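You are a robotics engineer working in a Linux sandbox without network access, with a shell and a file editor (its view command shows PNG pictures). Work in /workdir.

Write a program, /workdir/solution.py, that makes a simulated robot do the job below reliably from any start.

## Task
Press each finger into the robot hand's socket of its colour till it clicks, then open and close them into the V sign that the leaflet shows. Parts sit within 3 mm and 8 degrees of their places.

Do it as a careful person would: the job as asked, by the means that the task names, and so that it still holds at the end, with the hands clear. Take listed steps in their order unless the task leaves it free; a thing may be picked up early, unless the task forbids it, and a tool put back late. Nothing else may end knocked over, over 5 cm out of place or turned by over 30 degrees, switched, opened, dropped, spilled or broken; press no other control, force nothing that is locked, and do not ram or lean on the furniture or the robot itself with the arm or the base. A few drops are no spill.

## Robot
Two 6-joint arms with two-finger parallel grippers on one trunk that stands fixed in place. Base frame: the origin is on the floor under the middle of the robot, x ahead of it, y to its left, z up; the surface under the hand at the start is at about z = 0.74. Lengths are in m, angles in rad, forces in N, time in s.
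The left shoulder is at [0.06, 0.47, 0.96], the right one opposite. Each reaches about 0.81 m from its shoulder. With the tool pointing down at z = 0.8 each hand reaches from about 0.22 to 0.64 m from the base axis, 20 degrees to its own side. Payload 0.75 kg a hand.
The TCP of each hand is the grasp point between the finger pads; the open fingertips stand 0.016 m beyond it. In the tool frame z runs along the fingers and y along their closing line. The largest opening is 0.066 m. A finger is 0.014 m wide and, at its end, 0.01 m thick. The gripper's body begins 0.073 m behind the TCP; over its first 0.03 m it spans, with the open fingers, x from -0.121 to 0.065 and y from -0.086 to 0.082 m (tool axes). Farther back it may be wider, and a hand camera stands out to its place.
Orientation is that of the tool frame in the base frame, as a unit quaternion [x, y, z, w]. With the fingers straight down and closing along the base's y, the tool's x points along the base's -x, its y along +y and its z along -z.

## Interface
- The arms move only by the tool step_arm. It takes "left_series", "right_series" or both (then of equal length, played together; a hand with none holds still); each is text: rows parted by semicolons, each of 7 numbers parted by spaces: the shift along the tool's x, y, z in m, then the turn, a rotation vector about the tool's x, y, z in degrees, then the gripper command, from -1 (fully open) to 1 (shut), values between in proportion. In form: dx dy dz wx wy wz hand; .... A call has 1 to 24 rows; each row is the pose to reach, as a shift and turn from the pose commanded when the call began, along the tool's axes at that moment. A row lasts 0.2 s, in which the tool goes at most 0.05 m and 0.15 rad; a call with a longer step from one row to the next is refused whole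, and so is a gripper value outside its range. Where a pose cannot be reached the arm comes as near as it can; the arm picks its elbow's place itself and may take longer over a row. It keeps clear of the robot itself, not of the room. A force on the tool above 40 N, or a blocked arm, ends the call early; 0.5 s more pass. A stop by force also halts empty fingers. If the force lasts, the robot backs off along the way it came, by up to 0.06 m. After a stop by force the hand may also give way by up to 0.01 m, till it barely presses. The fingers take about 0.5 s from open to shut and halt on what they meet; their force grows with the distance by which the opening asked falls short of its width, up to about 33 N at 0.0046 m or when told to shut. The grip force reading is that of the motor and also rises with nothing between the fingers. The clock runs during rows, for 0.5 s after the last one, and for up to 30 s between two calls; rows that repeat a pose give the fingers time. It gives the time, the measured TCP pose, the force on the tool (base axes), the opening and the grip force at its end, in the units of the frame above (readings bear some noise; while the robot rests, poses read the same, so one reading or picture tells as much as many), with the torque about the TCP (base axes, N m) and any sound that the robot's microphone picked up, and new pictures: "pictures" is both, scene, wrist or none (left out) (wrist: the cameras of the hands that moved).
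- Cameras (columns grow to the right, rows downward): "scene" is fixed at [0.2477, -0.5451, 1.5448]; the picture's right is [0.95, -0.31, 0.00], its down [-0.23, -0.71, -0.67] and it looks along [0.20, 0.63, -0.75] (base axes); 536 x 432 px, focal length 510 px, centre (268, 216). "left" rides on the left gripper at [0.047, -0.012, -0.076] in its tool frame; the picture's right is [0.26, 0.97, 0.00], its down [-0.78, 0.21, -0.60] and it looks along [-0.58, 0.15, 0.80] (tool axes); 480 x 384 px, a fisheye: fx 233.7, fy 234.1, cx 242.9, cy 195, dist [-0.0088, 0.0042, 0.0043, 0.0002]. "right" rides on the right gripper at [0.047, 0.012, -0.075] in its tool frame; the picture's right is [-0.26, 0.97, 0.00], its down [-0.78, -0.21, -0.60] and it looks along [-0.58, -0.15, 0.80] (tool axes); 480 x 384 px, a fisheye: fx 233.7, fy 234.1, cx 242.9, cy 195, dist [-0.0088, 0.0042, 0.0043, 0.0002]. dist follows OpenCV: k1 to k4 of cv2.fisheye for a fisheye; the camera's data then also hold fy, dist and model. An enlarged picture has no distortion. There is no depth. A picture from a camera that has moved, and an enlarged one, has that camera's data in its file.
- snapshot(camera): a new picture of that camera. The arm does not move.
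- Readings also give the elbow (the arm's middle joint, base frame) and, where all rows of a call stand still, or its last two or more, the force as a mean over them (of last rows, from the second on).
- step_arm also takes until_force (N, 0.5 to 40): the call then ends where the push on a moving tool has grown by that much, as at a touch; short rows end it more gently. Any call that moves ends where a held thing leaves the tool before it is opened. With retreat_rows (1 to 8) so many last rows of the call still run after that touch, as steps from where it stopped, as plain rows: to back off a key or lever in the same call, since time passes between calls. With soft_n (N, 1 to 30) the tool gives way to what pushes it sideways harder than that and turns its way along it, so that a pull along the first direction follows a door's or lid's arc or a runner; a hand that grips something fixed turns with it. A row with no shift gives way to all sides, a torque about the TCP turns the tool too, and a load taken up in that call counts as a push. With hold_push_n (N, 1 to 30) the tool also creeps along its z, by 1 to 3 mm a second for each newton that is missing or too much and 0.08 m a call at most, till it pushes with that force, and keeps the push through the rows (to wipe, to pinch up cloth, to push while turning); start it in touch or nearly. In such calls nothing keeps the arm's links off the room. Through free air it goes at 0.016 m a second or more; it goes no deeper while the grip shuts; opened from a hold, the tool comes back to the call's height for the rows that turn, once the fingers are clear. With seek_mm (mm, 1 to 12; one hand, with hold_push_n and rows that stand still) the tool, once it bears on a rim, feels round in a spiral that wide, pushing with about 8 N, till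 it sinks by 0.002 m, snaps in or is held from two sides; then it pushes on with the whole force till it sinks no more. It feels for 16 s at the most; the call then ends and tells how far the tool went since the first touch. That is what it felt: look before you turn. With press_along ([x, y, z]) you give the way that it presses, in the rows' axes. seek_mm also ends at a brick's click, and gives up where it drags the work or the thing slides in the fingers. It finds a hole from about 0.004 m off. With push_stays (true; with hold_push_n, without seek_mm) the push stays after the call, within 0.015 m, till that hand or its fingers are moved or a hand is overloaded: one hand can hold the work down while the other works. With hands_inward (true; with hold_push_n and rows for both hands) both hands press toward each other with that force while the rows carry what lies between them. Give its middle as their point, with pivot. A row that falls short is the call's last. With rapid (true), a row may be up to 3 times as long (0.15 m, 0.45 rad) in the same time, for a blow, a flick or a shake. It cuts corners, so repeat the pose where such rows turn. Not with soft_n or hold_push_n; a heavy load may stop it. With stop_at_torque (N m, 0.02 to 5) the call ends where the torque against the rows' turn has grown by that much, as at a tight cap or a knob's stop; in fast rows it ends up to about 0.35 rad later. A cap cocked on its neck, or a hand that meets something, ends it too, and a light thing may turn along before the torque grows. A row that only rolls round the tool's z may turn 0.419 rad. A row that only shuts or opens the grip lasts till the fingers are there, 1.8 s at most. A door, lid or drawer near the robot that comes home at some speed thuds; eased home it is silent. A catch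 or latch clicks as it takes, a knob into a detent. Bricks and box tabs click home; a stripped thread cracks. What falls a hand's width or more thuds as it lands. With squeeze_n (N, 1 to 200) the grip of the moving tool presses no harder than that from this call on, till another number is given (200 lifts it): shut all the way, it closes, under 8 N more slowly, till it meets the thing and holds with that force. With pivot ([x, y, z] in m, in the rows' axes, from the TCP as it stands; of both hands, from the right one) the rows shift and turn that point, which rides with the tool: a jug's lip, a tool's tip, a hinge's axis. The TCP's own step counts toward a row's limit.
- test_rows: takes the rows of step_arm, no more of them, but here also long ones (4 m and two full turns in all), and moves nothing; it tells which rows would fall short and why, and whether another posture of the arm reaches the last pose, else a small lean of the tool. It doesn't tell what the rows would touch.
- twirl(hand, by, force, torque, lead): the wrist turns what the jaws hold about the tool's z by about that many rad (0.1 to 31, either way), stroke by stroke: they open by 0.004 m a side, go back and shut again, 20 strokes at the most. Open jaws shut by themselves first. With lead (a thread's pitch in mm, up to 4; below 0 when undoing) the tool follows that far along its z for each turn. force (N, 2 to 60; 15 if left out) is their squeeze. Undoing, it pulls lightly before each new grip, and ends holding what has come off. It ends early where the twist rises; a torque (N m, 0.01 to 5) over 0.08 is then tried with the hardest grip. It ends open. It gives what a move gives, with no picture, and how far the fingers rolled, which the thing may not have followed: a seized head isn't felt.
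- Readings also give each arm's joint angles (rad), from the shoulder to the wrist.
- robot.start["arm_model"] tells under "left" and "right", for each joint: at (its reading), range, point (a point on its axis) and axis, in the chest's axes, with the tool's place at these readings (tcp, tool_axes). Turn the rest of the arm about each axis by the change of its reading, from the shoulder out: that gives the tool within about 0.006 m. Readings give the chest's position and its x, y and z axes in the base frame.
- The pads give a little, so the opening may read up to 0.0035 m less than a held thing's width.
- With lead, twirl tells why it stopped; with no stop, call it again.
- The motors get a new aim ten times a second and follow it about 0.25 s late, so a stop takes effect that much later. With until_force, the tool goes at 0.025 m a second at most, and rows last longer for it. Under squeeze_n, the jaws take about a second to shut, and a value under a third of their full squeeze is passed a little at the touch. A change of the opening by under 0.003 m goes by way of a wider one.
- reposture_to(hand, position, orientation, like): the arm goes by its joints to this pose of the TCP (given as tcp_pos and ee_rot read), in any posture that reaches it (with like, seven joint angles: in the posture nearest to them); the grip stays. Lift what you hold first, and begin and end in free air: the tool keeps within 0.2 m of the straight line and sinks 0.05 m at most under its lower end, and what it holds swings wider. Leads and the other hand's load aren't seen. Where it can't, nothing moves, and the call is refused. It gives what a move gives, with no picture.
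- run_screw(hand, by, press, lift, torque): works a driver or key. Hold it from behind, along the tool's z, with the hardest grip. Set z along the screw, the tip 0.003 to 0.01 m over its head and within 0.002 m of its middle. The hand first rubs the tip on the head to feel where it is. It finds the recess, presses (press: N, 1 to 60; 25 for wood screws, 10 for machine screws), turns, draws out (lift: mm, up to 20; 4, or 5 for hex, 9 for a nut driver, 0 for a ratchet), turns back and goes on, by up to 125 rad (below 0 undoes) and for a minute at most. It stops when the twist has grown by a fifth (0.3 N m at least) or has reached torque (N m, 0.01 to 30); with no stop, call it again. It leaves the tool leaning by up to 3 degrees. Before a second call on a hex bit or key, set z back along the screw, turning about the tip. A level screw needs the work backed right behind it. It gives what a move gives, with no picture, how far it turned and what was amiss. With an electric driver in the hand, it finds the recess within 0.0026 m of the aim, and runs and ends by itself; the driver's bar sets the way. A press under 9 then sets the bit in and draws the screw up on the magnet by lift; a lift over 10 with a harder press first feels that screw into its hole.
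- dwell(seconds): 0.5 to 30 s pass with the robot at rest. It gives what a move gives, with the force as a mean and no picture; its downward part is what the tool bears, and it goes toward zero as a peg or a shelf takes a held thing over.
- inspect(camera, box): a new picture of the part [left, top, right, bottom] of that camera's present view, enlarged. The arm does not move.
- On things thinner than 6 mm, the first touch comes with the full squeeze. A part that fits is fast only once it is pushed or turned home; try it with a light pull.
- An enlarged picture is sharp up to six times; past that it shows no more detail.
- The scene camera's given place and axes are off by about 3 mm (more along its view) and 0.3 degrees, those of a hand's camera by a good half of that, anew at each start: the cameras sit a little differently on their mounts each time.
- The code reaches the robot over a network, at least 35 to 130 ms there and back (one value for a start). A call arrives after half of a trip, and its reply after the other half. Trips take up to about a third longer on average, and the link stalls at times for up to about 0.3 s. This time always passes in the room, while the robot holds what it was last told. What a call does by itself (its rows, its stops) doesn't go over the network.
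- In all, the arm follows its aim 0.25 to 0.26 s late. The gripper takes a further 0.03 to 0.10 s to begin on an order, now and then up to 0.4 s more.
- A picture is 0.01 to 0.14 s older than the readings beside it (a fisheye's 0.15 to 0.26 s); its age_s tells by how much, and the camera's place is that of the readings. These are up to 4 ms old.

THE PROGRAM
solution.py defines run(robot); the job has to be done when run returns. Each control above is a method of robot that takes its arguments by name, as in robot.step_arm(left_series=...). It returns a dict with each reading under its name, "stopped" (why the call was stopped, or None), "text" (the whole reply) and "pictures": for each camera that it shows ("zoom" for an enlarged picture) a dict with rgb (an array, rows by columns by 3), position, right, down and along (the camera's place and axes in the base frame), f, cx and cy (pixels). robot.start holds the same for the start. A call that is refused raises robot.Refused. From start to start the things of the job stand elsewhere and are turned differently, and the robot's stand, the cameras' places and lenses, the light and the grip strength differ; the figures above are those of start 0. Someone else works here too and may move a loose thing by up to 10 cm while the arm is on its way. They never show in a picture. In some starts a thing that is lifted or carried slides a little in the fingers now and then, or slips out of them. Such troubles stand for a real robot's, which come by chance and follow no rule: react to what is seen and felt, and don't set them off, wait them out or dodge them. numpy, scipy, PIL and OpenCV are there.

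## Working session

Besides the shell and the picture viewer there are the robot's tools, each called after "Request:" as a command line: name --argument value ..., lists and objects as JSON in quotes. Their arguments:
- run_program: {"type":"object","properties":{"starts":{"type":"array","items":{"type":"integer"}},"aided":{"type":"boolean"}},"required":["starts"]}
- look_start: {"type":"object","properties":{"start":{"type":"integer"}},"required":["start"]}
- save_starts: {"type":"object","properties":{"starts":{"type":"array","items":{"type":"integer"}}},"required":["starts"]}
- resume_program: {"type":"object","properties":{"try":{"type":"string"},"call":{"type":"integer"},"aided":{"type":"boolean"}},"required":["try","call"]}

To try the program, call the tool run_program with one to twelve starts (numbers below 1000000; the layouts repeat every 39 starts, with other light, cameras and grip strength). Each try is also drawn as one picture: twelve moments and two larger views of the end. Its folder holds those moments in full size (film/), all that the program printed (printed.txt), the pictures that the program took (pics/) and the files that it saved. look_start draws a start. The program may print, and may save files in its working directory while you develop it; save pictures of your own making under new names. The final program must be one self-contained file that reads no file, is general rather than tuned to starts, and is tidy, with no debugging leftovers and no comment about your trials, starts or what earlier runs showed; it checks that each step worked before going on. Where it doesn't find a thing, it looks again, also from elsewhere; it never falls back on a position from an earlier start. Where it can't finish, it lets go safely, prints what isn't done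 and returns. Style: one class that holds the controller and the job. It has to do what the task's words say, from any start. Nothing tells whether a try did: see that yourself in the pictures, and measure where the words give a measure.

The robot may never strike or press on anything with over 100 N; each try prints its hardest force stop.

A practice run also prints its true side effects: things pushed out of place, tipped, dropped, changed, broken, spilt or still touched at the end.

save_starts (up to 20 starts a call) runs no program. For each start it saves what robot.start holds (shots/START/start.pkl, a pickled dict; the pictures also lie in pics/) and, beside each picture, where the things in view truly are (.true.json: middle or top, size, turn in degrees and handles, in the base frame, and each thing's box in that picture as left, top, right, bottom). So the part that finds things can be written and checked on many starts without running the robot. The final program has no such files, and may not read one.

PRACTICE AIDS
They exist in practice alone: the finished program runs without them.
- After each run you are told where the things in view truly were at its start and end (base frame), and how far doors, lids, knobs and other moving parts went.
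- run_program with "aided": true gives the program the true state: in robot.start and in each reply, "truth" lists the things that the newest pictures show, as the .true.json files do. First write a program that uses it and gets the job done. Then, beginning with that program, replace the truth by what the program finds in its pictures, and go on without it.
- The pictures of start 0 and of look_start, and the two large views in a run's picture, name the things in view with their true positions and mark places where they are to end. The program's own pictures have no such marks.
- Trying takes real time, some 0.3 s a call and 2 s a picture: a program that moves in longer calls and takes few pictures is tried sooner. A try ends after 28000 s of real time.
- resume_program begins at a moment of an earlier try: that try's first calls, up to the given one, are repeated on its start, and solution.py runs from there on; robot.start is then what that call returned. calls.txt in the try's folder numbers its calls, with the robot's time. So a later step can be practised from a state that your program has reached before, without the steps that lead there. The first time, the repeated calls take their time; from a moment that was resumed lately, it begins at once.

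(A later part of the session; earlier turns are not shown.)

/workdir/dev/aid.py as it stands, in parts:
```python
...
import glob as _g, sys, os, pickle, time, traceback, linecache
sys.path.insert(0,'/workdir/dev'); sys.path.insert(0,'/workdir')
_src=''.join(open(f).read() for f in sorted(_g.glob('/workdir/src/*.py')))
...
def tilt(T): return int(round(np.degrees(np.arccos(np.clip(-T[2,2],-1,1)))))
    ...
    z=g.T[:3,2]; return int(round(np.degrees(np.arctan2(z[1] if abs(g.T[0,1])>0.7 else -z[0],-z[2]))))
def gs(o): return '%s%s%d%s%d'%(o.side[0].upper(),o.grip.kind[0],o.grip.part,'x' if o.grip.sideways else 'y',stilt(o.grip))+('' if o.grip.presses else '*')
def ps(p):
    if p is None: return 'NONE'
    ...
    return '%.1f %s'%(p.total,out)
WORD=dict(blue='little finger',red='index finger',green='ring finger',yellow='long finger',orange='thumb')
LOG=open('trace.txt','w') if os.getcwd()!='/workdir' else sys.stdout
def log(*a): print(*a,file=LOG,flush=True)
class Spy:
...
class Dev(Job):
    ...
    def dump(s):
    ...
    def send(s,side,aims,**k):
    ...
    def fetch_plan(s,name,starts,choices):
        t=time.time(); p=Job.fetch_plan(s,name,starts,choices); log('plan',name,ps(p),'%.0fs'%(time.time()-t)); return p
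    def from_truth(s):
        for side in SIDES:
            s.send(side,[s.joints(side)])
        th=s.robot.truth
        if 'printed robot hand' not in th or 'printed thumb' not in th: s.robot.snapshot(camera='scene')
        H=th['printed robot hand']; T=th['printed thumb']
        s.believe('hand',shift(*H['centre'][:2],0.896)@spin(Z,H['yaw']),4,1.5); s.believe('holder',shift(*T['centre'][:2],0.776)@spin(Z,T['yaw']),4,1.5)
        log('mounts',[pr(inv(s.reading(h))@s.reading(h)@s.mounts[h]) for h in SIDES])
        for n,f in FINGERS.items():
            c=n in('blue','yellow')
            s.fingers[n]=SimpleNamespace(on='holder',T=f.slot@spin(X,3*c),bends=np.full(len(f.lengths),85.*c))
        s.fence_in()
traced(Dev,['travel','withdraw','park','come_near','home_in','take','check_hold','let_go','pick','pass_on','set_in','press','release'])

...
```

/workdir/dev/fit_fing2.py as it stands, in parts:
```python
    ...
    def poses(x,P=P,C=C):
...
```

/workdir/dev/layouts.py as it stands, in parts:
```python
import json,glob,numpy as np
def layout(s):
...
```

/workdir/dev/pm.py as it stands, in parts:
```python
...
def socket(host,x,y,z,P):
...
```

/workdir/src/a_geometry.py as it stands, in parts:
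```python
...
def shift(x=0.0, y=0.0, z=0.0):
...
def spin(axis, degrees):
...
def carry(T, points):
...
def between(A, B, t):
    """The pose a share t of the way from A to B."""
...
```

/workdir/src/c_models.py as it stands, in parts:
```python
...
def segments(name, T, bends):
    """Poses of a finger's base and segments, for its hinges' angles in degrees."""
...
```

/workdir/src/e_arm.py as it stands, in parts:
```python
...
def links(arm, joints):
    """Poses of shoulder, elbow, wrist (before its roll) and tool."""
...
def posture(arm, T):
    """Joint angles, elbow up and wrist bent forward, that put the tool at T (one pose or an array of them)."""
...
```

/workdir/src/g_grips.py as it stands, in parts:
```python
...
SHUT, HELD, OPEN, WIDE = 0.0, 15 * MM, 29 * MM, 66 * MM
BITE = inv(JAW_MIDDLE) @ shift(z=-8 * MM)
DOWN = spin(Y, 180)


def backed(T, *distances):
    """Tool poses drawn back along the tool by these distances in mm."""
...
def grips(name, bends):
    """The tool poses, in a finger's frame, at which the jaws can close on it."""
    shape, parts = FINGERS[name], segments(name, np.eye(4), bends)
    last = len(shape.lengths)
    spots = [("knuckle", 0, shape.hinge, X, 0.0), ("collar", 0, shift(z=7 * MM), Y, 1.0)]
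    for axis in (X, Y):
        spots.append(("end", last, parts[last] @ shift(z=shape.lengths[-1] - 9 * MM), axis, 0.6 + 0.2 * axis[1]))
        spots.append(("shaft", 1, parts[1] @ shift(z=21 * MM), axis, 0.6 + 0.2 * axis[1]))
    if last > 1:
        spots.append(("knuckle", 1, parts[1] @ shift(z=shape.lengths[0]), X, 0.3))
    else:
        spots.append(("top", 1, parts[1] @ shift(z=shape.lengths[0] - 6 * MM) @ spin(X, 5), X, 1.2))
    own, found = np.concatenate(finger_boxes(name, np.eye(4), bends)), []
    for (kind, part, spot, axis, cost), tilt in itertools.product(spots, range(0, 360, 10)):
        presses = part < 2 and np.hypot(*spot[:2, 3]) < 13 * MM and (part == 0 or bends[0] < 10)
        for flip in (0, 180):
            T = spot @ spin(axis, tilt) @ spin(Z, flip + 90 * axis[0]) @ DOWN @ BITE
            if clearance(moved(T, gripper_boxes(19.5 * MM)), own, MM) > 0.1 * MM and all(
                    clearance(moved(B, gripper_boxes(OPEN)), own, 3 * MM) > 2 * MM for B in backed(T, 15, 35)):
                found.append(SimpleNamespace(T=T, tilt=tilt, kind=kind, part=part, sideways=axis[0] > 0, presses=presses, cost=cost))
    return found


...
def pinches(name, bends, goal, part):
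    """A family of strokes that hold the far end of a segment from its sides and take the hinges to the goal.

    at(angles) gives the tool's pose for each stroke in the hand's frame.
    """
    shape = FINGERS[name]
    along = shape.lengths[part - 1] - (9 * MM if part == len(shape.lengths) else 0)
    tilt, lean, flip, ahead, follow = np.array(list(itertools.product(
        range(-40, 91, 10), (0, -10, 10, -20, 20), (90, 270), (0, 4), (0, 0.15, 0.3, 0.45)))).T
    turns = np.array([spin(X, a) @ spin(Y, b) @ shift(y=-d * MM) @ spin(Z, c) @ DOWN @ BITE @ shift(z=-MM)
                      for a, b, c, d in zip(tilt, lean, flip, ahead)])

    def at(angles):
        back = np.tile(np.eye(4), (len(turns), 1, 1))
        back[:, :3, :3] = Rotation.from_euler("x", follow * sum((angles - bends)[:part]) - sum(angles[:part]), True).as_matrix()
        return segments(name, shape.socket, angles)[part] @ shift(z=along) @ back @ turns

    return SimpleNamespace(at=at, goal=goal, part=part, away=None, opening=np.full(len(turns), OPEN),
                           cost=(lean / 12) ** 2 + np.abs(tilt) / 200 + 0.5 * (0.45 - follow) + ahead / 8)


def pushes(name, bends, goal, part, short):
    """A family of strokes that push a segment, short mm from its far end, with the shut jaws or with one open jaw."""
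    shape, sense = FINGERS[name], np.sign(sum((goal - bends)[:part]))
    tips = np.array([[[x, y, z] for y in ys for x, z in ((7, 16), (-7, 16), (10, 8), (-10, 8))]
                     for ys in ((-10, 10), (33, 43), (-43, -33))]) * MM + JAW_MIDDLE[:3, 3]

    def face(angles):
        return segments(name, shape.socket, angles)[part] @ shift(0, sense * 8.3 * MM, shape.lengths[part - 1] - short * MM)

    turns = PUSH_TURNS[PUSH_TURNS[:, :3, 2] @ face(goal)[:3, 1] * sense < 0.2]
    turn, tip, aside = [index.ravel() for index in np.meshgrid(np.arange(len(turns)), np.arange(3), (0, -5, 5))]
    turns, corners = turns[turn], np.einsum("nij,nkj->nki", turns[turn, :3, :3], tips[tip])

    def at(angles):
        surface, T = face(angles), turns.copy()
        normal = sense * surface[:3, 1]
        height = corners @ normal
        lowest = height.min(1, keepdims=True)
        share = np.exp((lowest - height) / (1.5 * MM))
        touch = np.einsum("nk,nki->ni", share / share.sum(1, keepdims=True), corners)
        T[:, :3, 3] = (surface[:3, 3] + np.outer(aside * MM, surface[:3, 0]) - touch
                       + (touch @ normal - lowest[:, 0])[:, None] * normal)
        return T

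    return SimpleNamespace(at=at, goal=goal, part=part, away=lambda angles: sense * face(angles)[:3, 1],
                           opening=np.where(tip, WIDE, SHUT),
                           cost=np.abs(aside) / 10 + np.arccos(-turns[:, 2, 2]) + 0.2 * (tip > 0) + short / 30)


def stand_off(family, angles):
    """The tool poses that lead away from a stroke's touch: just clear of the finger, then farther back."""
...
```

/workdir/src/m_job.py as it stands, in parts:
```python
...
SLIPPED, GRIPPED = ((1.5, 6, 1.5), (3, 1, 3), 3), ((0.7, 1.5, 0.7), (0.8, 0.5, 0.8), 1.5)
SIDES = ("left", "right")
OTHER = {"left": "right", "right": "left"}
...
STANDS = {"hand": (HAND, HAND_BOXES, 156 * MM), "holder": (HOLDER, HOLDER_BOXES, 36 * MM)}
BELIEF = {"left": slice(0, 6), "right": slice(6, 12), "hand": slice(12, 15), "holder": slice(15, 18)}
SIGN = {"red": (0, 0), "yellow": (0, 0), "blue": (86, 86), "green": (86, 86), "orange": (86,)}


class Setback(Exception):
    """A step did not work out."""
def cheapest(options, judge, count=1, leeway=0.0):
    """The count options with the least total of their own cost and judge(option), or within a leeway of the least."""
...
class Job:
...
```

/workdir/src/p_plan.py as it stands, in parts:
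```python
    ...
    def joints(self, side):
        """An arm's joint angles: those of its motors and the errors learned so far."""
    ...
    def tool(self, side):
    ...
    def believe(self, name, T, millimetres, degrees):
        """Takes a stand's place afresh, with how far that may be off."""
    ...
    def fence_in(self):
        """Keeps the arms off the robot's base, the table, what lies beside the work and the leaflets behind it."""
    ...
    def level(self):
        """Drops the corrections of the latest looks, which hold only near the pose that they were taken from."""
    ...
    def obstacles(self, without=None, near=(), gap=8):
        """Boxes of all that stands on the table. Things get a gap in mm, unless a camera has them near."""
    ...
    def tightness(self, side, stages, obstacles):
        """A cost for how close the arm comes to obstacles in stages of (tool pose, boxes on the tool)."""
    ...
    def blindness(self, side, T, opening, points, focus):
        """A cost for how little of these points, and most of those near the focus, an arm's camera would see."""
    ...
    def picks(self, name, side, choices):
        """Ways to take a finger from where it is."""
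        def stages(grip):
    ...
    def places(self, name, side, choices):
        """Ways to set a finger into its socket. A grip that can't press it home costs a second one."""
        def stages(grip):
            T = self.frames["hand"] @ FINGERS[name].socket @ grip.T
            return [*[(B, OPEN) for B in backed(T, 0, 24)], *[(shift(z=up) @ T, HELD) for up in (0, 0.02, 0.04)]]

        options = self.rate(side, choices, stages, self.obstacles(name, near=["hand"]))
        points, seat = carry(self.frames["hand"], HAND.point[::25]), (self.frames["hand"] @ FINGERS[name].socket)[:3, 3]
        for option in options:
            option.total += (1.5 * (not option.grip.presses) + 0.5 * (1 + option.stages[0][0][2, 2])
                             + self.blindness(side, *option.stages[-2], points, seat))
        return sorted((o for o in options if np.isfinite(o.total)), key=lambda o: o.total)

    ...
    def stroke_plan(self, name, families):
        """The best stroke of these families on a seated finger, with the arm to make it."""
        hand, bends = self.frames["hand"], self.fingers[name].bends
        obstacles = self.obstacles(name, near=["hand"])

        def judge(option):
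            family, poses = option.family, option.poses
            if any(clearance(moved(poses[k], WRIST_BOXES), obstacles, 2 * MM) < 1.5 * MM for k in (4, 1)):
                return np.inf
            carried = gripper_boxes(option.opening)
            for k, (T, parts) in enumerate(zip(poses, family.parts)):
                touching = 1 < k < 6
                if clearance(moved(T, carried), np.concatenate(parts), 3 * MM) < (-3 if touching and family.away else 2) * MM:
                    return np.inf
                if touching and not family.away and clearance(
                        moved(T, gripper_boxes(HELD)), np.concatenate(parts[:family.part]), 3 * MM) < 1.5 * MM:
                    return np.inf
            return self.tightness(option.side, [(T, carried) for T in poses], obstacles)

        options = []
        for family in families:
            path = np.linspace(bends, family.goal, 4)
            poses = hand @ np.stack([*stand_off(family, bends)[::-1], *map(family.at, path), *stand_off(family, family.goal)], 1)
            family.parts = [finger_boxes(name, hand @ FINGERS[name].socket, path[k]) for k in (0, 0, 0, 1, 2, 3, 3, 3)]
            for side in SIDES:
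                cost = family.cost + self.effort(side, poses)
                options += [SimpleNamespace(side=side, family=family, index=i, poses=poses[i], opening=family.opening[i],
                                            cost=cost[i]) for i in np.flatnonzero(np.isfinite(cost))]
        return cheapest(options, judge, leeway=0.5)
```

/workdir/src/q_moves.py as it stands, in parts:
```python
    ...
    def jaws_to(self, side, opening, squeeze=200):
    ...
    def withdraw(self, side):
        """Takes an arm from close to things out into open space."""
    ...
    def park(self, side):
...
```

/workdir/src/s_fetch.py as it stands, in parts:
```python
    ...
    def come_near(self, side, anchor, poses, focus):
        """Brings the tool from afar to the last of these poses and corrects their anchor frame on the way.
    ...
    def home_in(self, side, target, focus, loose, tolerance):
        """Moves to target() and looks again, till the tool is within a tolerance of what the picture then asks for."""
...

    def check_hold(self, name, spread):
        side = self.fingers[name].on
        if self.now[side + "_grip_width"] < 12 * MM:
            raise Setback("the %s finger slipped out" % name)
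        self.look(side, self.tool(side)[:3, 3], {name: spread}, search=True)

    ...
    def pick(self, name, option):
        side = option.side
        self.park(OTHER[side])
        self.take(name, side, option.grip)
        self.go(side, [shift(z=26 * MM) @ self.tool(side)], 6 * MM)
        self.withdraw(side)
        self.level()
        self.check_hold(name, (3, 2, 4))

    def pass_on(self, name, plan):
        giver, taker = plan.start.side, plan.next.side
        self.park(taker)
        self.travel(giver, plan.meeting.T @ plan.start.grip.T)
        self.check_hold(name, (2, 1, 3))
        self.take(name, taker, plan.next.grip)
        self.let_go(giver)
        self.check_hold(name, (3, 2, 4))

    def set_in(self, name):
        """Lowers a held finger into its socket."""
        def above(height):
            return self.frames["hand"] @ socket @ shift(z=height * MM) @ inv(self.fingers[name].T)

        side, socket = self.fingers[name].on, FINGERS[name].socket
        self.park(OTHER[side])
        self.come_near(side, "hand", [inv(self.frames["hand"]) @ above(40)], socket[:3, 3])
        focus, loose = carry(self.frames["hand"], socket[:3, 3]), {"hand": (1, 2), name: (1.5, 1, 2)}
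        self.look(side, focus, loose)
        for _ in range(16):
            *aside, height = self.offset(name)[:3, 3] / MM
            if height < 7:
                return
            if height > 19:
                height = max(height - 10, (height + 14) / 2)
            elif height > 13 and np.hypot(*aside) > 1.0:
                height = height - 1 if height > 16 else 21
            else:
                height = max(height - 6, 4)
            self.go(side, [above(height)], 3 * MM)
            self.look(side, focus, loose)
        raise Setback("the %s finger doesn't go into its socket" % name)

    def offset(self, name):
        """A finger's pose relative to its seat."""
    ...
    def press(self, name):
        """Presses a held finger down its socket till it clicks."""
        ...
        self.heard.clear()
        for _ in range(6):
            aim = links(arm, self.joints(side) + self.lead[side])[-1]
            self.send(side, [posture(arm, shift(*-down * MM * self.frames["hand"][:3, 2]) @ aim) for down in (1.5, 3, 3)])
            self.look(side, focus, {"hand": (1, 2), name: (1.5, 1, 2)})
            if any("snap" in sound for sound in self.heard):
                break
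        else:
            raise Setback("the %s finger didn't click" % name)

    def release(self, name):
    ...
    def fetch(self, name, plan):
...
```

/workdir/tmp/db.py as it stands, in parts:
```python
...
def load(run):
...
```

```bash
cd /workdir && python3 - <<'E'
p='src/g_grips.py'; s=open(p).read()
s=s.replace("        presses = part < 2 and np.hypot(*spot[:2, 3]) < 13 * MM and (part == 0 or bends[0] < 10)\n","")
s=s.replace("sideways=axis[0] > 0, presses=presses, cost=cost))","sideways=axis[0] > 0, cost=cost + np.linalg.norm(spot[:3, 3]) / 0.05))")
s=s.replace('''    return SimpleNamespace(at=at, goal=goal, part=part, away=None, opening=np.full(len(turns), OPEN),
''','''    return SimpleNamespace(at=at, goal=goal, part=part, away=None, opening=np.full(len(turns), OPEN),
                           levers=along * DEG * (np.arange(len(bends)) == part - 1),
''')
s=s.replace('''                           opening=np.where(tip, WIDE, SHUT),
''','''                           opening=np.where(tip, WIDE, SHUT),
                           levers=DEG * np.array([max(sum(shape.lengths[k:part]) - short * MM, 0) for k in range(len(bends))]),
''')
s+='''

def strokes(name, bends):
    """Families of strokes that take a seated finger nearer to the sign, in lists from first choice to last.

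    Between straight neighbours there is no room for the jaws, so a tip is curled and uncurled with the finger
    leaning half forward.
    """
    def pinch(part, *goals):
        return [pinches(name, bends, np.array(goal, float), part) for goal in goals]

    def push(part, shorts, *goals):
        return [pushes(name, bends, np.array(goal, float), part, short) for goal in goals for short in shorts]

    goal = SIGN[name]
    if len(bends) == 1:
        return [push(1, (12, 22, 32), goal), pinch(1, goal)]
    base, tip = bends
    if goal[1] < CLOSED and tip < 20:
        return [push(2, (10, 20), goal)]
    if goal[1] == CLOSED and abs(tip - CLOSED) < SLACK:
        return [push(1, (3,), (CLOSED, tip)), pinch(1, (CLOSED, tip))]
    if base < 25:
        return [push(2, (10,), (45, tip)) if tip < 45 else push(1, (3,), (45, tip))]
    if goal[1] == CLOSED:
        return [pinch(2, *[(lean, CLOSED) for lean in (30, 40, 50)]), pinch(1, (45, tip)) * int(base > 60)]
    return [pinch(1, (45, tip), (55, tip))] if base > 65 else [pinch(2, (45, 10), (60, 10))]
'''
s=s.replace('''DOWN = spin(Y, 180)
''','''DOWN = spin(Y, 180)
CLOSED, SLACK = 86, 4.5
SIGN = {"red": (1, 1), "yellow": (1, 1), "blue": (CLOSED, CLOSED), "green": (CLOSED, CLOSED), "orange": (CLOSED,)}
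''')
open(p,'w').write(s)
p='src/m_job.py'; s=open(p).read()
s=s.replace('SIGN = {"red": (0, 0), "yellow": (0, 0), "blue": (86, 86), "green": (86, 86), "orange": (86,)}\n','')
open(p,'w').write(s)
p='src/p_plan.py'; s=open(p).read()
s=s.replace("Ways to set a finger into its socket. A grip that can't press it home costs a second one.","Ways to set a finger into its socket.")
s=s.replace('''            option.total += (1.5 * (not option.grip.presses) + 0.5 * (1 + option.stages[0][0][2, 2])
                             + self.blindness(side, *option.stages[-2], points, seat))
''','''            option.total += 0.5 * (1 + option.stages[0][0][2, 2]) + self.blindness(side, *option.stages[-2], points, seat)
''')
s=s.replace('''            return self.tightness(option.side, [(T, carried) for T in poses], obstacles)
''','''            cost = self.tightness(option.side, [(T, carried) for T in poses], obstacles)
            if np.isfinite(cost):
                cost += self.blindness(option.side, poses[0], option.opening, points, poses[2][:3, 3])
                cost += self.blindness(option.side, poses[5], min(option.opening, WIDE if family.away else HELD), family.points, poses[5][:3, 3])
            return cost
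''')
s=s.replace('''        obstacles = self.obstacles(name, near=["hand"])

        def judge(option):
            family''','''        obstacles, points = self.obstacles(name, near=["hand"]), carry(hand, HAND.point[::25])

        def judge(option):
            family''')
s=s.replace('''            for side in SIDES:
                cost = family.cost''','''            family.points = np.vstack([carry(T, part.point[::20]) for part, T in zip(
                FINGERS[name].bodies, segments(name, hand @ FINGERS[name].socket, family.goal))][1:])
            for side in SIDES:
                cost = family.cost''')
s=s.replace("        return cheapest(options, judge, leeway=0.5)","        return next(iter(cheapest(options, judge, leeway=0.8)), None)")
open(p,'w').write(s)

p='src/s_fetch.py'; s=open(p).read()
s=s.replace("self.check_hold(name, (3, 2, 4))","self.check_hold(name)").replace("self.check_hold(name, (2, 1, 3))","self.check_hold(name)").replace("def check_hold(self, name, spread):","def check_hold(self, name):").replace("{name: spread}, search=True","{name: SLIPPED}, search=True")
s=s.replace("name: (1.5, 1, 2)}","name: GRIPPED}")
s=s.replace('''        for _ in range(16):
            *aside, height = self.offset(name)[:3, 3] / MM
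            if height < 7:
                return
''','''        heights = []
        for _ in range(16):
            *aside, height = self.offset(name)[:3, 3] / MM
            if height < 7:
                return
            heights.append(height)
            if len(heights) > 2 and np.ptp(heights[-3:]) < 1.5 and not 15 < height < 19:
                break
''')
s=s.replace('''        for _ in range(6):
            aim = links(arm, self.joints(side) + self.lead[side])[-1]
            self.send(side, [posture(arm, shift(*-down * MM * self.frames["hand"][:3, 2]) @ aim) for down in (1.5, 3, 3)])
            self.look(side, focus, {"hand": (1, 2), name: GRIPPED})
            if any("snap" in sound for sound in self.heard):
                break
        else:
            raise Setback("the %s finger didn't click" % name)
''','''        for _ in range(11):
            aim = links(arm, self.joints(side) + self.lead[side])[-1]
            self.send(side, [posture(arm, shift(*-down * MM * self.frames["hand"][:3, 2]) @ aim) for down in (1.5, 3, 3)])
            if self.heard or self.now[side + "_force"][2] > 24:
                break
        self.look(side, focus, {"hand": (1, 2), name: GRIPPED})
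        if not self.heard:
            raise Setback("the %s finger didn't click" % name)
''')
open(p,'w').write(s)
p='dev/aid.py'; s=open(p).read()
s=s.replace("+('' if o.grip.presses else '*')","").replace("'press','release'])","'press','release','stroke','pose_finger'])")
s=s.replace("    def from_truth(s):",'''    def stroke_plan(s,name,families):
        t=time.time(); p=Job.stroke_plan(s,name,families); log('plan',name,s.fingers[name].bends.round(0),ss(s,p),'%.0fs'%(time.time()-t)); return p
    def from_truth(s):''')
s=s.replace("WORD=dict","""def ss(j,o):
    if not o: return 'NONE'
    T=inv(j.frames['hand'])@o.poses[5]; z=-T[:3,2]
    return '%.1f %s t%d@%d%s %s%d %s'%(o.total,o.side[0].upper(),tilt(T),np.degrees(np.arctan2(z[1],z[0])),{SHUT:'s',OPEN:'',WIDE:'w'}[o.opening],'push' if o.family.away else 'pinch',o.family.part,','.join('%d'%x for x in o.family.goal))
WORD=dict""")
open(p,'w').write(s)
E
cat > src/t_pose.py <<'E'

    # ------------------------------------------------------------ making the sign

    def stroke(self, name, plan):
        """Makes a stroke on a seated finger, in short steps with a look after each."""
        def tool_at(angles):
            return self.frames["hand"] @ family.at(angles)[plan.index]

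        def look():
            self.look(side, self.tool(side)[:3, 3], loose)
            return self.fingers[name].bends

        side, family, loose = plan.side, plan.family, {"hand": (1, 2), name: SEATED}
        self.park(OTHER[side])
        self.jaws_to(side, plan.opening)
        bends = self.fingers[name].bends
        self.come_near(side, "hand", [stand_off(family, bends)[1][plan.index]], family.at(bends)[plan.index][:3, 3])
        start = look()
        self.go(side, [self.frames["hand"] @ between(*[T[plan.index] for T in stand_off(family, start)], 0.5)])
        start = look()
        self.home_in(side, lambda: self.frames["hand"] @ stand_off(family, self.fingers[name].bends)[0][plan.index],
                     self.tool(side)[:3, 3], loose, 1.0 * MM)
        start = self.fingers[name].bends
        if not family.away:
            self.jaws_to(side, SHUT, squeeze=5)
        length, reach, done = family.levers @ (family.goal - start), 0.0, 0.0
        for _ in range(20):
            step = min(0.75 * (1 - done) + 0.5 * MM / abs(length), 9 * MM / abs(length))
            shares = reach + np.linspace(0, step, 4)[1:]
            self.go(side, [tool_at(start + share * (family.goal - start)) for share in shares], 4 * MM)
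            reach, before = shares[-1], done
            self.fingers[name].bends = np.clip(self.fingers[name].bends + step * (family.goal - start), 0, 95)
            done = family.levers @ (look() - start) / length
            log('      reach %.1f done %.1f of %.1f'%(reach*abs(length)*1000,done*abs(length)*1000,abs(length)*1000))
            if (1 - done) * abs(length) < 0.8 * MM or (reach - done) * abs(length) > 12 * MM:
                break
        self.jaws_to(side, plan.opening)
        angles = start + reach * (family.goal - start)
        self.go(side, [self.frames["hand"] @ T[plan.index] for T in stand_off(family, angles)], 6 * MM)
        look()
        self.withdraw(side)
        self.level()

    def pose_finger(self, name):
        for _ in range(6):
            if np.abs(self.fingers[name].bends - SIGN[name]).max() < SLACK:
                return
            plans = (self.stroke_plan(name, families) for families in strokes(name, self.fingers[name].bends))
            plan = next(filter(None, plans), None)
            if plan is None:
                raise Setback("no way to reach the %s finger" % name)
            self.stroke(name, plan)
        raise Setback("the %s finger doesn't take its place in the sign" % name)
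E
sed -i 's/^SLIPPED, GRIPPED = .*/&\nSEATED = (0.3, 0.2, 5)/' src/m_job.py
cat > solution.py <<'E'
import sys; sys.path.insert(0,'/workdir/dev')
from aid import *
AFTER={'green':('blue','yellow'),'red':('yellow',)}
def run(robot):
    j=Dev(Spy(robot)); j.from_truth(); todo=['blue','yellow','green','red','orange']
    try:
        while todo:
            for n in todo:
                if any(m in todo for m in AFTER.get(n,())): continue
                ch=grips(n,j.fingers[n].bends)
                p=j.fetch_plan(n,[o for side in SIDES for o in j.picks(n,side,ch)],ch)
                if p: break
            if p is None: print('no plan',todo); return
            print(n,ps(p)); j.fetch(n,p); todo.remove(n)
        for n in SIGN: j.pose_finger(n)
        for side in SIDES: j.park(side)
    except Exception as e:
        log(traceback.format_exc()); print(repr(e))
    j.dump()
E
cat > dev/off.py <<'E'
"offline world from truth"
import sys; sys.path.insert(0,'/workdir/dev')
from aid import *
from layouts import layout
from mont import mont
def truth_frames(th):
    H=th['printed robot hand']; T=th['printed thumb']
    return shift(*H['centre'][:2],0.896)@spin(Z,H['yaw']), shift(*T['centre'][:2],0.776)@spin(Z,T['yaw'])
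def world(s,cls=Job):
    j=cls(SimpleNamespace(start=pickle.load(open(f'/workdir/shots/{s}/start.pkl','rb')),n=0))
    for n,T in zip(STANDS,truth_frames(layout(s))): j.believe(n,T,4,1.5)
    for n,f in FINGERS.items():
        c=n in('blue','yellow')
        j.fingers[n]=SimpleNamespace(on='holder',T=f.slot@spin(X,3*c),bends=np.full(len(f.lengths),85.*c))
    j.fence_in(); return j
E
cat > tmp/t9.py <<'E'
import sys; sys.path.insert(0,'/workdir/dev')
from off import *
for s in eval(sys.argv[1]):
    j=world(s); out=[]; t=time.time()
    for n in FINGERS: j.fingers[n].on='hand'; j.fingers[n].T=FINGERS[n].socket
    for n in SIGN:
        f=j.fingers[n]
        while np.abs(f.bends-SIGN[n]).max()>SLACK:
            F=strokes(n,f.bends); p=next(filter(None,(j.stroke_plan(n,x) for x in F)),None); out.append(ss(j,p)); f.bends=p.family.goal if p else F[0][0].goal
    print('%2d'%s,'|'.join('%-28s'%o for o in out),'%.0fs'%(time.time()-t),flush=True)
E
export OMP_NUM_THREADS=1 OPENBLAS_NUM_THREADS=1; (timeout 500 python3 tmp/t9.py [1,20] & timeout 500 python3 tmp/t9.py [3,2]; wait)
```

```text
 1 0.8 L t18@-112 pinch1 55,85 |0.7 L t11@-129 pinch2 60,10 |2.0 L t45@-100w push2 1,1   |1.6 L t20@179w push2 45,0   |1.5 L t52@-95 pinch2 30,86  |1.8 L t20@-160w push1 86,86 |3.5 R t32@-59w push1 86      21s
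 3 1.2 L t9@-141 pinch1 55,85  |0.9 L t20@110 pinch2 45,10  |2.4 L t60@-140w push2 1,1   |1.5 L t10@-159s push2 45,0  |1.6 L t16@-115 pinch2 40,86 |1.7 L t20@-160w push1 86,86 |3.3 R t45@-59w push1 86      33s
20 1.1 R t26@-104 pinch1 55,85 |1.0 R t21@-108 pinch2 45,10 |2.4 R t60@-59s push2 1,1    |1.7 L t10@-179s push2 45,0  |1.9 R t21@-108 pinch2 40,86 |1.7 L t32@-160w push1 86,86 |3.2 R t45@-59w push1 86      16s
 2 2.6 L t10@-72 pinch1 55,85  |NONE                        |2.2 L t60@-19w push2 1,1    |2.2 L t20@119w push2 45,0   |3.1 L t12@126 pinch2 30,86  |3.1 L t45@119w push1 86,86  |3.2 L t45@-40w push1 86      47s
```

Request:
run_program --starts '[1,3]' --aided true

```text
start 1: the program ran to its end; ended at 716 s after 490 calls; force stops 0; side effects: none; picture: runs/021_start1/film.png
truly, at the start (base frame, m): printed robot hand middle [0.484, 0.108, 0.818], turned -66.0 degrees; printed index finger middle [0.533, -0.104, 0.78], turned -84.0 degrees; printed long finger middle [0.546, -0.241, 0.78], turned -84.0 degrees; printed ring finger middle [0.542, -0.195, 0.78], turned -84.0 degrees; printed little finger middle [0.528, -0.058, 0.78], turned -84.0 degrees; printed thumb middle [0.537, -0.15, 0.78], turned -84.0 degrees; ring finger tip middle [0.541, -0.188, 0.852], turned to 0.0 degrees (shut 0.0, open 95.0); index finger tip middle [0.534, -0.116, 0.85], turned to 0.0 degrees (shut 0.0, open 95.0); ring finger link middle [0.542, -0.193, 0.814], turned to 0.0 degrees (shut 0.0, open 95.0); thumb tip middle [0.537, -0.15, 0.82], turned to 0.0 degrees (shut 0.0, open 95.0); long finger link middle [0.523, -0.243, 0.795], turned to 85.0 degrees (shut 0.0, open 95.0); long finger tip middle [0.498, -0.248, 0.777], turned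 to 85.0 degrees (shut 0.0, open 95.0); index finger link middle [0.533, -0.108, 0.814], turned to 0.0 degrees (shut 0.0, open 95.0); little finger link middle [0.51, -0.06, 0.795], turned to 85.0 degrees (shut 0.0, open 95.0); little finger tip middle [0.491, -0.063, 0.782], turned to 85.0 degrees (shut 0.0, open 95.0); new nozzle middle [0.416, -0.405, 0.766], turned 90.0 degrees
truly, at the end (base frame, m): printed robot hand middle [0.481, 0.105, 0.818], turned -69.0 degrees; printed index finger middle [0.494, 0.073, 0.9], turned -69.0 degrees; printed long finger middle [0.485, 0.095, 0.9], turned -69.0 degrees; printed ring finger middle [0.476, 0.118, 0.9], turned -69.0 degrees; printed little finger middle [0.468, 0.14, 0.9], turned -69.0 degrees; printed thumb middle [0.481, 0.038, 0.838], turned -69.0 degrees; long finger tip middle [0.432, 0.079, 0.944], turned to 18.6 degrees (shut 0.0, open 95.0); ring finger tip middle [0.474, 0.124, 0.972], turned to 0.0 degrees (shut 0.0, open 95.0); long finger link middle [0.467, 0.09, 0.927], turned to 55.8 degrees (shut 0.0, open 95.0); index finger tip middle [0.498, 0.062, 0.97], turned to 0.1 degrees (shut 0.0, open 95.0); ring finger link middle [0.475, 0.12, 0.935], turned to 0.3 degrees (shut 0.0, open 95.0); little finger tip middle [0.434, 0.126, 0.904], turned to 84.9 degrees (shut 0.0, open 95.0); index finger link middle [0.495, 0.069, 0.934], turned to 0.0 degrees (shut 0.0, open 95.0); little finger link middle [0.452, 0.134, 0.916], turned to 84.8 degrees (shut 0.0, open 95.0); thumb tip middle [0.481, 0.038, 0.878], turned to 0.0 degrees (shut 0.0, open 95.0); heater cover middle [0.456, -0.53, 0.818], turned -90.0 degrees
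truly, parts that move: ring finger tip turns from 0 (shut) to 95 (open) degrees: 0 at the start, 0 to 2.1 on the way, 0 at the end; index finger tip turns from 0 (shut) to 95 (open) degrees: 0 at the start, 0 to 1.2 on the way, 0.1 at the end; ring finger link turns from 0 (shut) to 95 (open) degrees: 0 at the start, 0 to 0.3 on the way, 0.3 at the end; thumb tip turns from 0 (shut) to 95 (open) degrees: 0 at the start, 0 to 0 on the way, 0 at the end; long finger link turns from 0 (shut) to 95 (open) degrees: 85 at the start, 44.6 to 85.1 on the way, 55.8 at the end; long finger tip turns from 0 (shut) to 95 (open) degrees: 85 at the start, 18.6 to 85.1 on the way, 18.6 at the end; index finger link turns from 0 (shut) to 95 (open) degrees: 0 at the start, 0 to 0 on the way, 0 at the end; little finger link turns from 0 (shut) to 95 (open) degrees: 85 at the start, 84.3 to 87.4 on the way, 84.8 at the end
blue 3.9 Rk1x65
yellow 4.2 Rk1x45
green 6.0 Re2x80
red 8.8 Re2y12>Lk1x80
orange 5.1 Re1y70
Setback("the yellow finger doesn't take its place in the sign")

start 3: the program ran to its end; ended at 87 s after 70 calls; force stops 0; side effects: wh little link1 is still touched; wh little link2 is still touched; picture: runs/021_start3/film.png
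truly, at the start (base frame, m): printed robot hand middle [0.354, 0.136, 0.818], turned -18.0 degrees; printed index finger middle [0.482, -0.129, 0.78], turned -125.0 degrees; printed long finger middle [0.402, -0.242, 0.78], turned -125.0 degrees; printed ring finger middle [0.429, -0.204, 0.78], turned -125.0 degrees; printed little finger middle [0.508, -0.091, 0.78], turned -125.0 degrees; printed thumb middle [0.456, -0.167, 0.78], turned -125.0 degrees; ring finger tip middle [0.433, -0.199, 0.852], turned to 0.0 degrees (shut 0.0, open 95.0); index finger tip middle [0.475, -0.139, 0.85], turned to 0.0 degrees (shut 0.0, open 95.0); thumb tip middle [0.456, -0.167, 0.82], turned to 0.0 degrees (shut 0.0, open 95.0); ring finger link middle [0.43, -0.202, 0.814], turned to 0.0 degrees (shut 0.0, open 95.0); long finger link middle [0.383, -0.228, 0.795], turned to 85.0 degrees (shut 0.0, open 95.0); index finger link middle [0.48, -0.133, 0.814], turned to 0.0 degrees (shut 0.0, open 95.0); long finger tip middle [0.362, -0.216, 0.777], turned to 85.0 degrees (shut 0.0, open 95.0); little finger link middle [0.494, -0.081, 0.795], turned to 85.0 degrees (shut 0.0, open 95.0); little finger tip middle [0.477, -0.071, 0.782], turned to 85.0 degrees (shut 0.0, open 95.0); yellow plug middle [0.331, 0.278, 0.746], turned -180.0 degrees
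truly, at the end (base frame, m): printed robot hand middle [0.354, 0.136, 0.818], turned -18.0 degrees; printed long finger middle [0.402, -0.242, 0.78], turned -125.0 degrees; printed ring finger middle [0.429, -0.204, 0.78], turned -125.0 degrees; printed little finger middle [0.318, 0.143, 0.914], turned -20.0 degrees; printed thumb middle [0.456, -0.167, 0.78], turned -125.0 degrees; little finger tip middle [0.308, 0.11, 0.918], turned to 83.8 degrees (shut 0.0, open 95.0); little finger link middle [0.313, 0.129, 0.929], turned to 95.0 degrees (shut 0.0, open 95.0); yellow plug middle [0.331, 0.278, 0.746], turned -180.0 degrees; green plug middle [0.241, 0.286, 0.746], turned -180.0 degrees; red plug middle [0.286, 0.313, 0.746], turned -180.0 degrees; blue plug middle [0.376, 0.303, 0.746], turned -180.0 degrees; index finger tip middle [0.475, -0.139, 0.85], turned to 0.0 degrees (shut 0.0, open 95.0); heater cover middle [0.356, -0.58, 0.818], turned -90.0 degrees; index finger link middle [0.48, -0.133, 0.814], turned to 0.0 degrees (shut 0.0, open 95.0); new nozzle middle [0.316, -0.455, 0.766], turned 90.0 degrees; thumb tip middle [0.456, -0.167, 0.82], turned to 0.0 degrees (shut 0.0, open 95.0)
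truly, parts that move: ring finger tip turns from 0 (shut) to 95 (open) degrees: 0 at the start, 0 to 0 on the way, 0 at the end; index finger tip turns from 0 (shut) to 95 (open) degrees: 0 at the start, 0 to 0 on the way, 0 at the end; thumb tip turns from 0 (shut) to 95 (open) degrees: 0 at the start, 0 to 0 on the way, 0 at the end; ring finger link turns from 0 (shut) to 95 (open) degrees: 0 at the start, 0 to 0 on the way, 0 at the end; long finger link turns from 0 (shut) to 95 (open) degrees: 85 at the start, 85 to 85 on the way, 85 at the end; index finger link turns from 0 (shut) to 95 (open) degrees: 0 at the start, 0 to 0 on the way, 0 at the end; long finger tip turns from 0 (shut) to 95 (open) degrees: 85 at the start, 85 to 85 on the way, 85 at the end; little finger link turns from 0 (shut) to 95 (open) degrees: 85 at the start, 85 to 95 on the way, 95 at the end
blue 4.2 Lk1x35
Setback("the blue finger doesn't go into its socket")
```

```bash
cd /workdir && sed -n '/> set_in blue/,$p' runs/021_start3/trace.txt | grep -v '^>\|Trace\|File' | sed 's/ | err.*//' | cut -c1-170 | head -60; cd runs/021_start3; python3 ../../mont.py ../../tmp/m.jpg 3 ov007.jpg ov011.jpg ov014.jpg ov016.jpg ov018.jpg $(ls ov*.jpg | tail -1)
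```

```text
  #31 t=49 L rows 21 p [0.3818 0.0233 0.9691] F [5.4, -6.4, -0.5] w 17.8 ff 33.2
  #32 t=53 L rows 17 p [0.3053 0.1136 0.9771] F [0.0, -1.7, -0.2] w 17.8 ff 33.2
  ov010 hand S share 0.88 n 1670 x -0.4 2.4 -1.4 -7.7 1.8 -6.3
       toolerr left ([-2.2 -6.1 -4.5] mm, [ 1.  -1.4 -2.3] deg) q [ 1.19  0.52  1.23 -0.51  1.79  2.46]
       learnt left [ 0.7  0.2 -0.3 -3.1  0.8  1.3] hand [352.4 138.2 -18.2]
  #34 t=56 L rows 3 p [0.3013 0.1168 0.9713] F [3.8, -8.0, -1.2] w 17.8 ff 32.7
  ov011 hand  share 0.87 n 1704 x -0.0 0.0 -0.1 0.3 -0.3 -0.1
  #36 t=57 L rows 3 p [0.3012 0.1165 0.9601] F [0.8, -1.9, 2.7] w 17.8 ff 32.8
  ov012 hand  share 0.87 n 1713 x -0.0 -0.1 0.1 -0.3 -0.0 -0.1
  ov013 hand+blue  share 0.81 n 2090 x 0.0 -0.0 -0.0 -0.0 0.0 0.1 -0.0 0.6 0.3 0.1 0.1 0.6 0.1 -0.3
       blue left bends [85.7 82.7] true [87.4, 85.0] seat ([ 0.6  1.5 41. ] mm, [-0.7  0.  -0.2] deg)
  #39 t=60 L rows 5 p [0.3007 0.1163 0.948 ] F [0.6, -0.9, 2.2] w 17.8 ff 33.3
  ov014 hand+blue  share 0.83 n 2180 x 0.0 -0.1 0.1 0.2 0.0 -0.4 -0.1 0.1 -0.0 0.3 -0.0 0.2 -0.5 -1.0
       blue left bends [85.2 81.6] true [87.4, 85.0] seat ([-0.2  1.4 29.4] mm, [-0.1  0.5  0. ] deg)
  #41 t=62 L rows 4 p [0.2988 0.1154 0.9386] F [1.1, -2.7, 3.3] w 17.8 ff 33.1
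  ov015 hand+blue  share 0.81 n 2260 x 0.0 0.0 -0.1 -0.7 0.0 0.2 -0.0 -0.0 -0.1 -0.0 -0.0 -0.1 -0.0 -0.3
       blue left bends [85.2 81.3] true [87.4, 85.0] seat ([-0.6  0.  20. ] mm, [-0.   0.1 -0.1] deg)
  #43 t=63 L rows 3 p [0.299  0.1164 0.9338] F [0.2, -1.3, 2.4] w 17.8 ff 32.8
  ov016 hand+blue  share 0.82 n 2082 x -0.1 0.0 0.1 0.2 -0.0 0.0 0.0 -0.0 -0.0 -0.0 -0.0 -0.0 0.0 -0.2
       blue left bends [85.2 81.1] true [87.4, 85.0] seat ([-0.9  1.1 15.5] mm, [ 0.5 -0.  -0.1] deg)
  #45 t=65 L rows 3 p [0.299  0.1164 0.9388] F [-0.3, 0.6, -4.2] w 17.8 ff 32.6
  ov017 hand+blue  share 0.81 n 2194 x 0.2 -0.1 -0.1 0.1 -0.1 0.5 0.0 0.1 -0.1 0.0 0.0 0.1 0.0 0.0
       blue left bends [85.2 81.1] true [87.4, 85.0] seat ([-1.   1.3 19.8] mm, [ 0.1 -0.3  0.1] deg)
  #47 t=67 L rows 3 p [0.2993 0.1141 0.935 ] F [-4.3, 8.3, -0.6] w 17.8 ff 33.1
  ov018 hand+blue  share 0.80 n 2082 x -0.0 0.0 0.2 0.0 0.2 -0.5 0.0 -0.1 -0.0 -0.1 -0.0 -0.1 0.1 -0.1
       blue left bends [85.3 81.1] true [87.4, 85.0] seat ([-0.3 -1.  16.6] mm, [0.2 0.1 0. ] deg)
  #49 t=68 L rows 2 p [0.2994 0.1138 0.9345] F [3.2, -9.8, -0.4] w 17.8 ff 33.2
  ov019 hand+blue  share 0.80 n 2054 x -0.1 0.1 -0.1 -0.0 -0.1 0.1 -0.0 0.2 0.0 0.2 0.0 0.3 -0.2 0.0
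       blue left bends [85.2 81.1] true [87.4, 85.0] seat ([ 0.1 -1.5 15.1] mm, [-0.6  0.1 -0.1] deg)
  #51 t=70 L rows 3 p [0.2998 0.1138 0.9407] F [0.1, 0.0, -4.5] w 17.8 ff 32.6
  ov020 hand+blue  share 0.78 n 2202 x 0.2 0.1 -0.2 -0.1 0.1 0.5 0.1 -0.0 -0.0 -0.0 0.0 -0.1 -0.0 0.1
       blue left bends [85.2 81.2] true [87.4, 85.0] seat ([ 0.4 -1.3 21.1] mm, [-0.5 -0.2  0.2] deg)
  #53 t=72 L rows 3 p [0.2999 0.1146 0.9363] F [0.7, -2.1, 3.0] w 17.8 ff 33.3
  ov021 hand+blue  share 0.81 n 2180 x -0.1 -0.0 0.1 -0.1 -0.1 -0.6 -0.0 0.0 0.0 0.1 -0.0 0.1 -0.1 0.1
       blue left bends [85.1 81.3] true [87.4, 85.0] seat ([ 0.6 -0.4 17.3] mm, [-0.2  0.1 -0.2] deg)
  #55 t=74 L rows 4 p [0.3005 0.1144 0.9338] F [-1.1, -2.1, 8.0] w 17.8 ff 32.6
  ov022 hand+blue  share 0.80 n 2048 x 0.1 -0.1 0.1 0.3 0.0 0.1 0.1 0.0 -0.0 0.1 -0.0 0.0 -0.1 0.0
       blue left bends [85.  81.3] true [87.4, 85.0] seat ([ 1.2 -0.4 15.1] mm, [ 0.1 -0.3 -0.4] deg)
  #57 t=76 L rows 4 p [0.2999 0.1149 0.9376] F [0.0, 0.4, -4.5] w 17.8 ff 32.4
  ov023 hand+blue  share 0.81 n 2190 x -0.0 0.0 -0.2 -0.0 -0.1 0.5 -0.0 -0.1 0.0 -0.1 -0.0 -0.1 0.1 -0.0
       blue left bends [85.  81.3] true [87.4, 85.0] seat ([ 0.3 -0.1 18.4] mm, [ 0.1 -0.3  0.1] deg)
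  #59 t=77 L rows 3 p [0.3001 0.1161 0.9332] F [0.5, -0.8, 8.1] w 17.8 ff 32.9
  ov024 hand+blue  share 0.82 n 2067 x -0.1 0.0 0.1 0.1 0.2 -0.7 -0.0 0.1 0.1 0.1 0.0 0.1 -0.1 0.0
       blue left bends [85.  81.3] true [89.1, 85.0] seat ([ 0.1  0.9 14.5] mm, [ 0.1 -0.  -0.2] deg)
  #61 t=79 L rows 4 p [0.3005 0.1166 0.9322] F [-0.9, -0.7, 13.2] w 17.8 ff 33.4
  ov025 hand+blue  share 0.84 n 2137 x 0.0 0.1 0.0 0.1 -0.2 -0.2 0.0 -0.1 0.1 -0.1 0.0 -0.1 0.2 0.0
       blue left bends [85.1 81.4] true [90.9, 84.2] seat ([ 0.2  1.8 14. ] mm, [ 0.3 -0.3 -0.2] deg)
  #63 t=81 L rows 4 p [0.2998 0.1142 0.9361] F [-1.6, 4.2, -1.7] w 17.8 ff 32.8
  ov026 hand+blue  share 0.81 n 2173 x 0.0 -0.1 -0.2 -0.4 0.1 0.4 -0.0 0.1 -0.0 0.0 0.0 0.1 -0.0 0.1
       blue left bends [85.1 81.4] true [90.9, 84.0] seat ([ 0.  -0.9 16.6] mm, [-0.7  0.3  0.4] deg)
  #65 t=83 L rows 4 p [0.3002 0.116  0.9321] F [-0.7, 0.9, 14.5] w 17.8 ff 32.5
  ov027 hand+blue  share 0.80 n 2027 x -0.1 0.1 0.0 0.5 -0.2 -0.2 -0.0 -0.0 0.0 -0.0 0.0 -0.0 0.0 -0.1
       blue left bends [85.1 81.3] true [94.9, 83.9] seat ([-0.   1.3 13.7] mm, [ 0.5 -0.1 -0.1] deg)
  #67 t=85 L rows 4 p [0.2995 0.114  0.936 ] F [-0.3, 2.6, -2.0] w 17.8 ff 33.2
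  ov028 hand+blue  share 0.81 n 2133 x 0.0 -0.0 0.0 -0.5 0.0 0.3 -0.0 0.0 0.0 -0.1 0.0 0.0 0.1 -0.0
       blue left bends [85.2 81.3] true [94.8, 83.8] seat ([-0.2 -0.8 16.7] mm, [-0.2  0.4  0.1] deg)
  #69 t=86 L rows 4 p [0.2998 0.1141 0.933 ] F [0.8, -4.7, 8.4] w 17.8 ff 33.2
  ov029 hand+blue  share 0.80 n 2028 x 0.1 -0.1 -0.1 0.2 0.2 -0.1 -0.0 -0.1 0.0 -0.0 0.0 -0.1 0.0 -0.0
       blue left bends [85.2 81.3] true [95.0, 83.8] seat ([ 0.6 -0.9 14.2] mm, [-0.1 -0.2 -0.1] deg)
    print(n,ps(p)); j.fetch(n,p); todo.remove(n)
```

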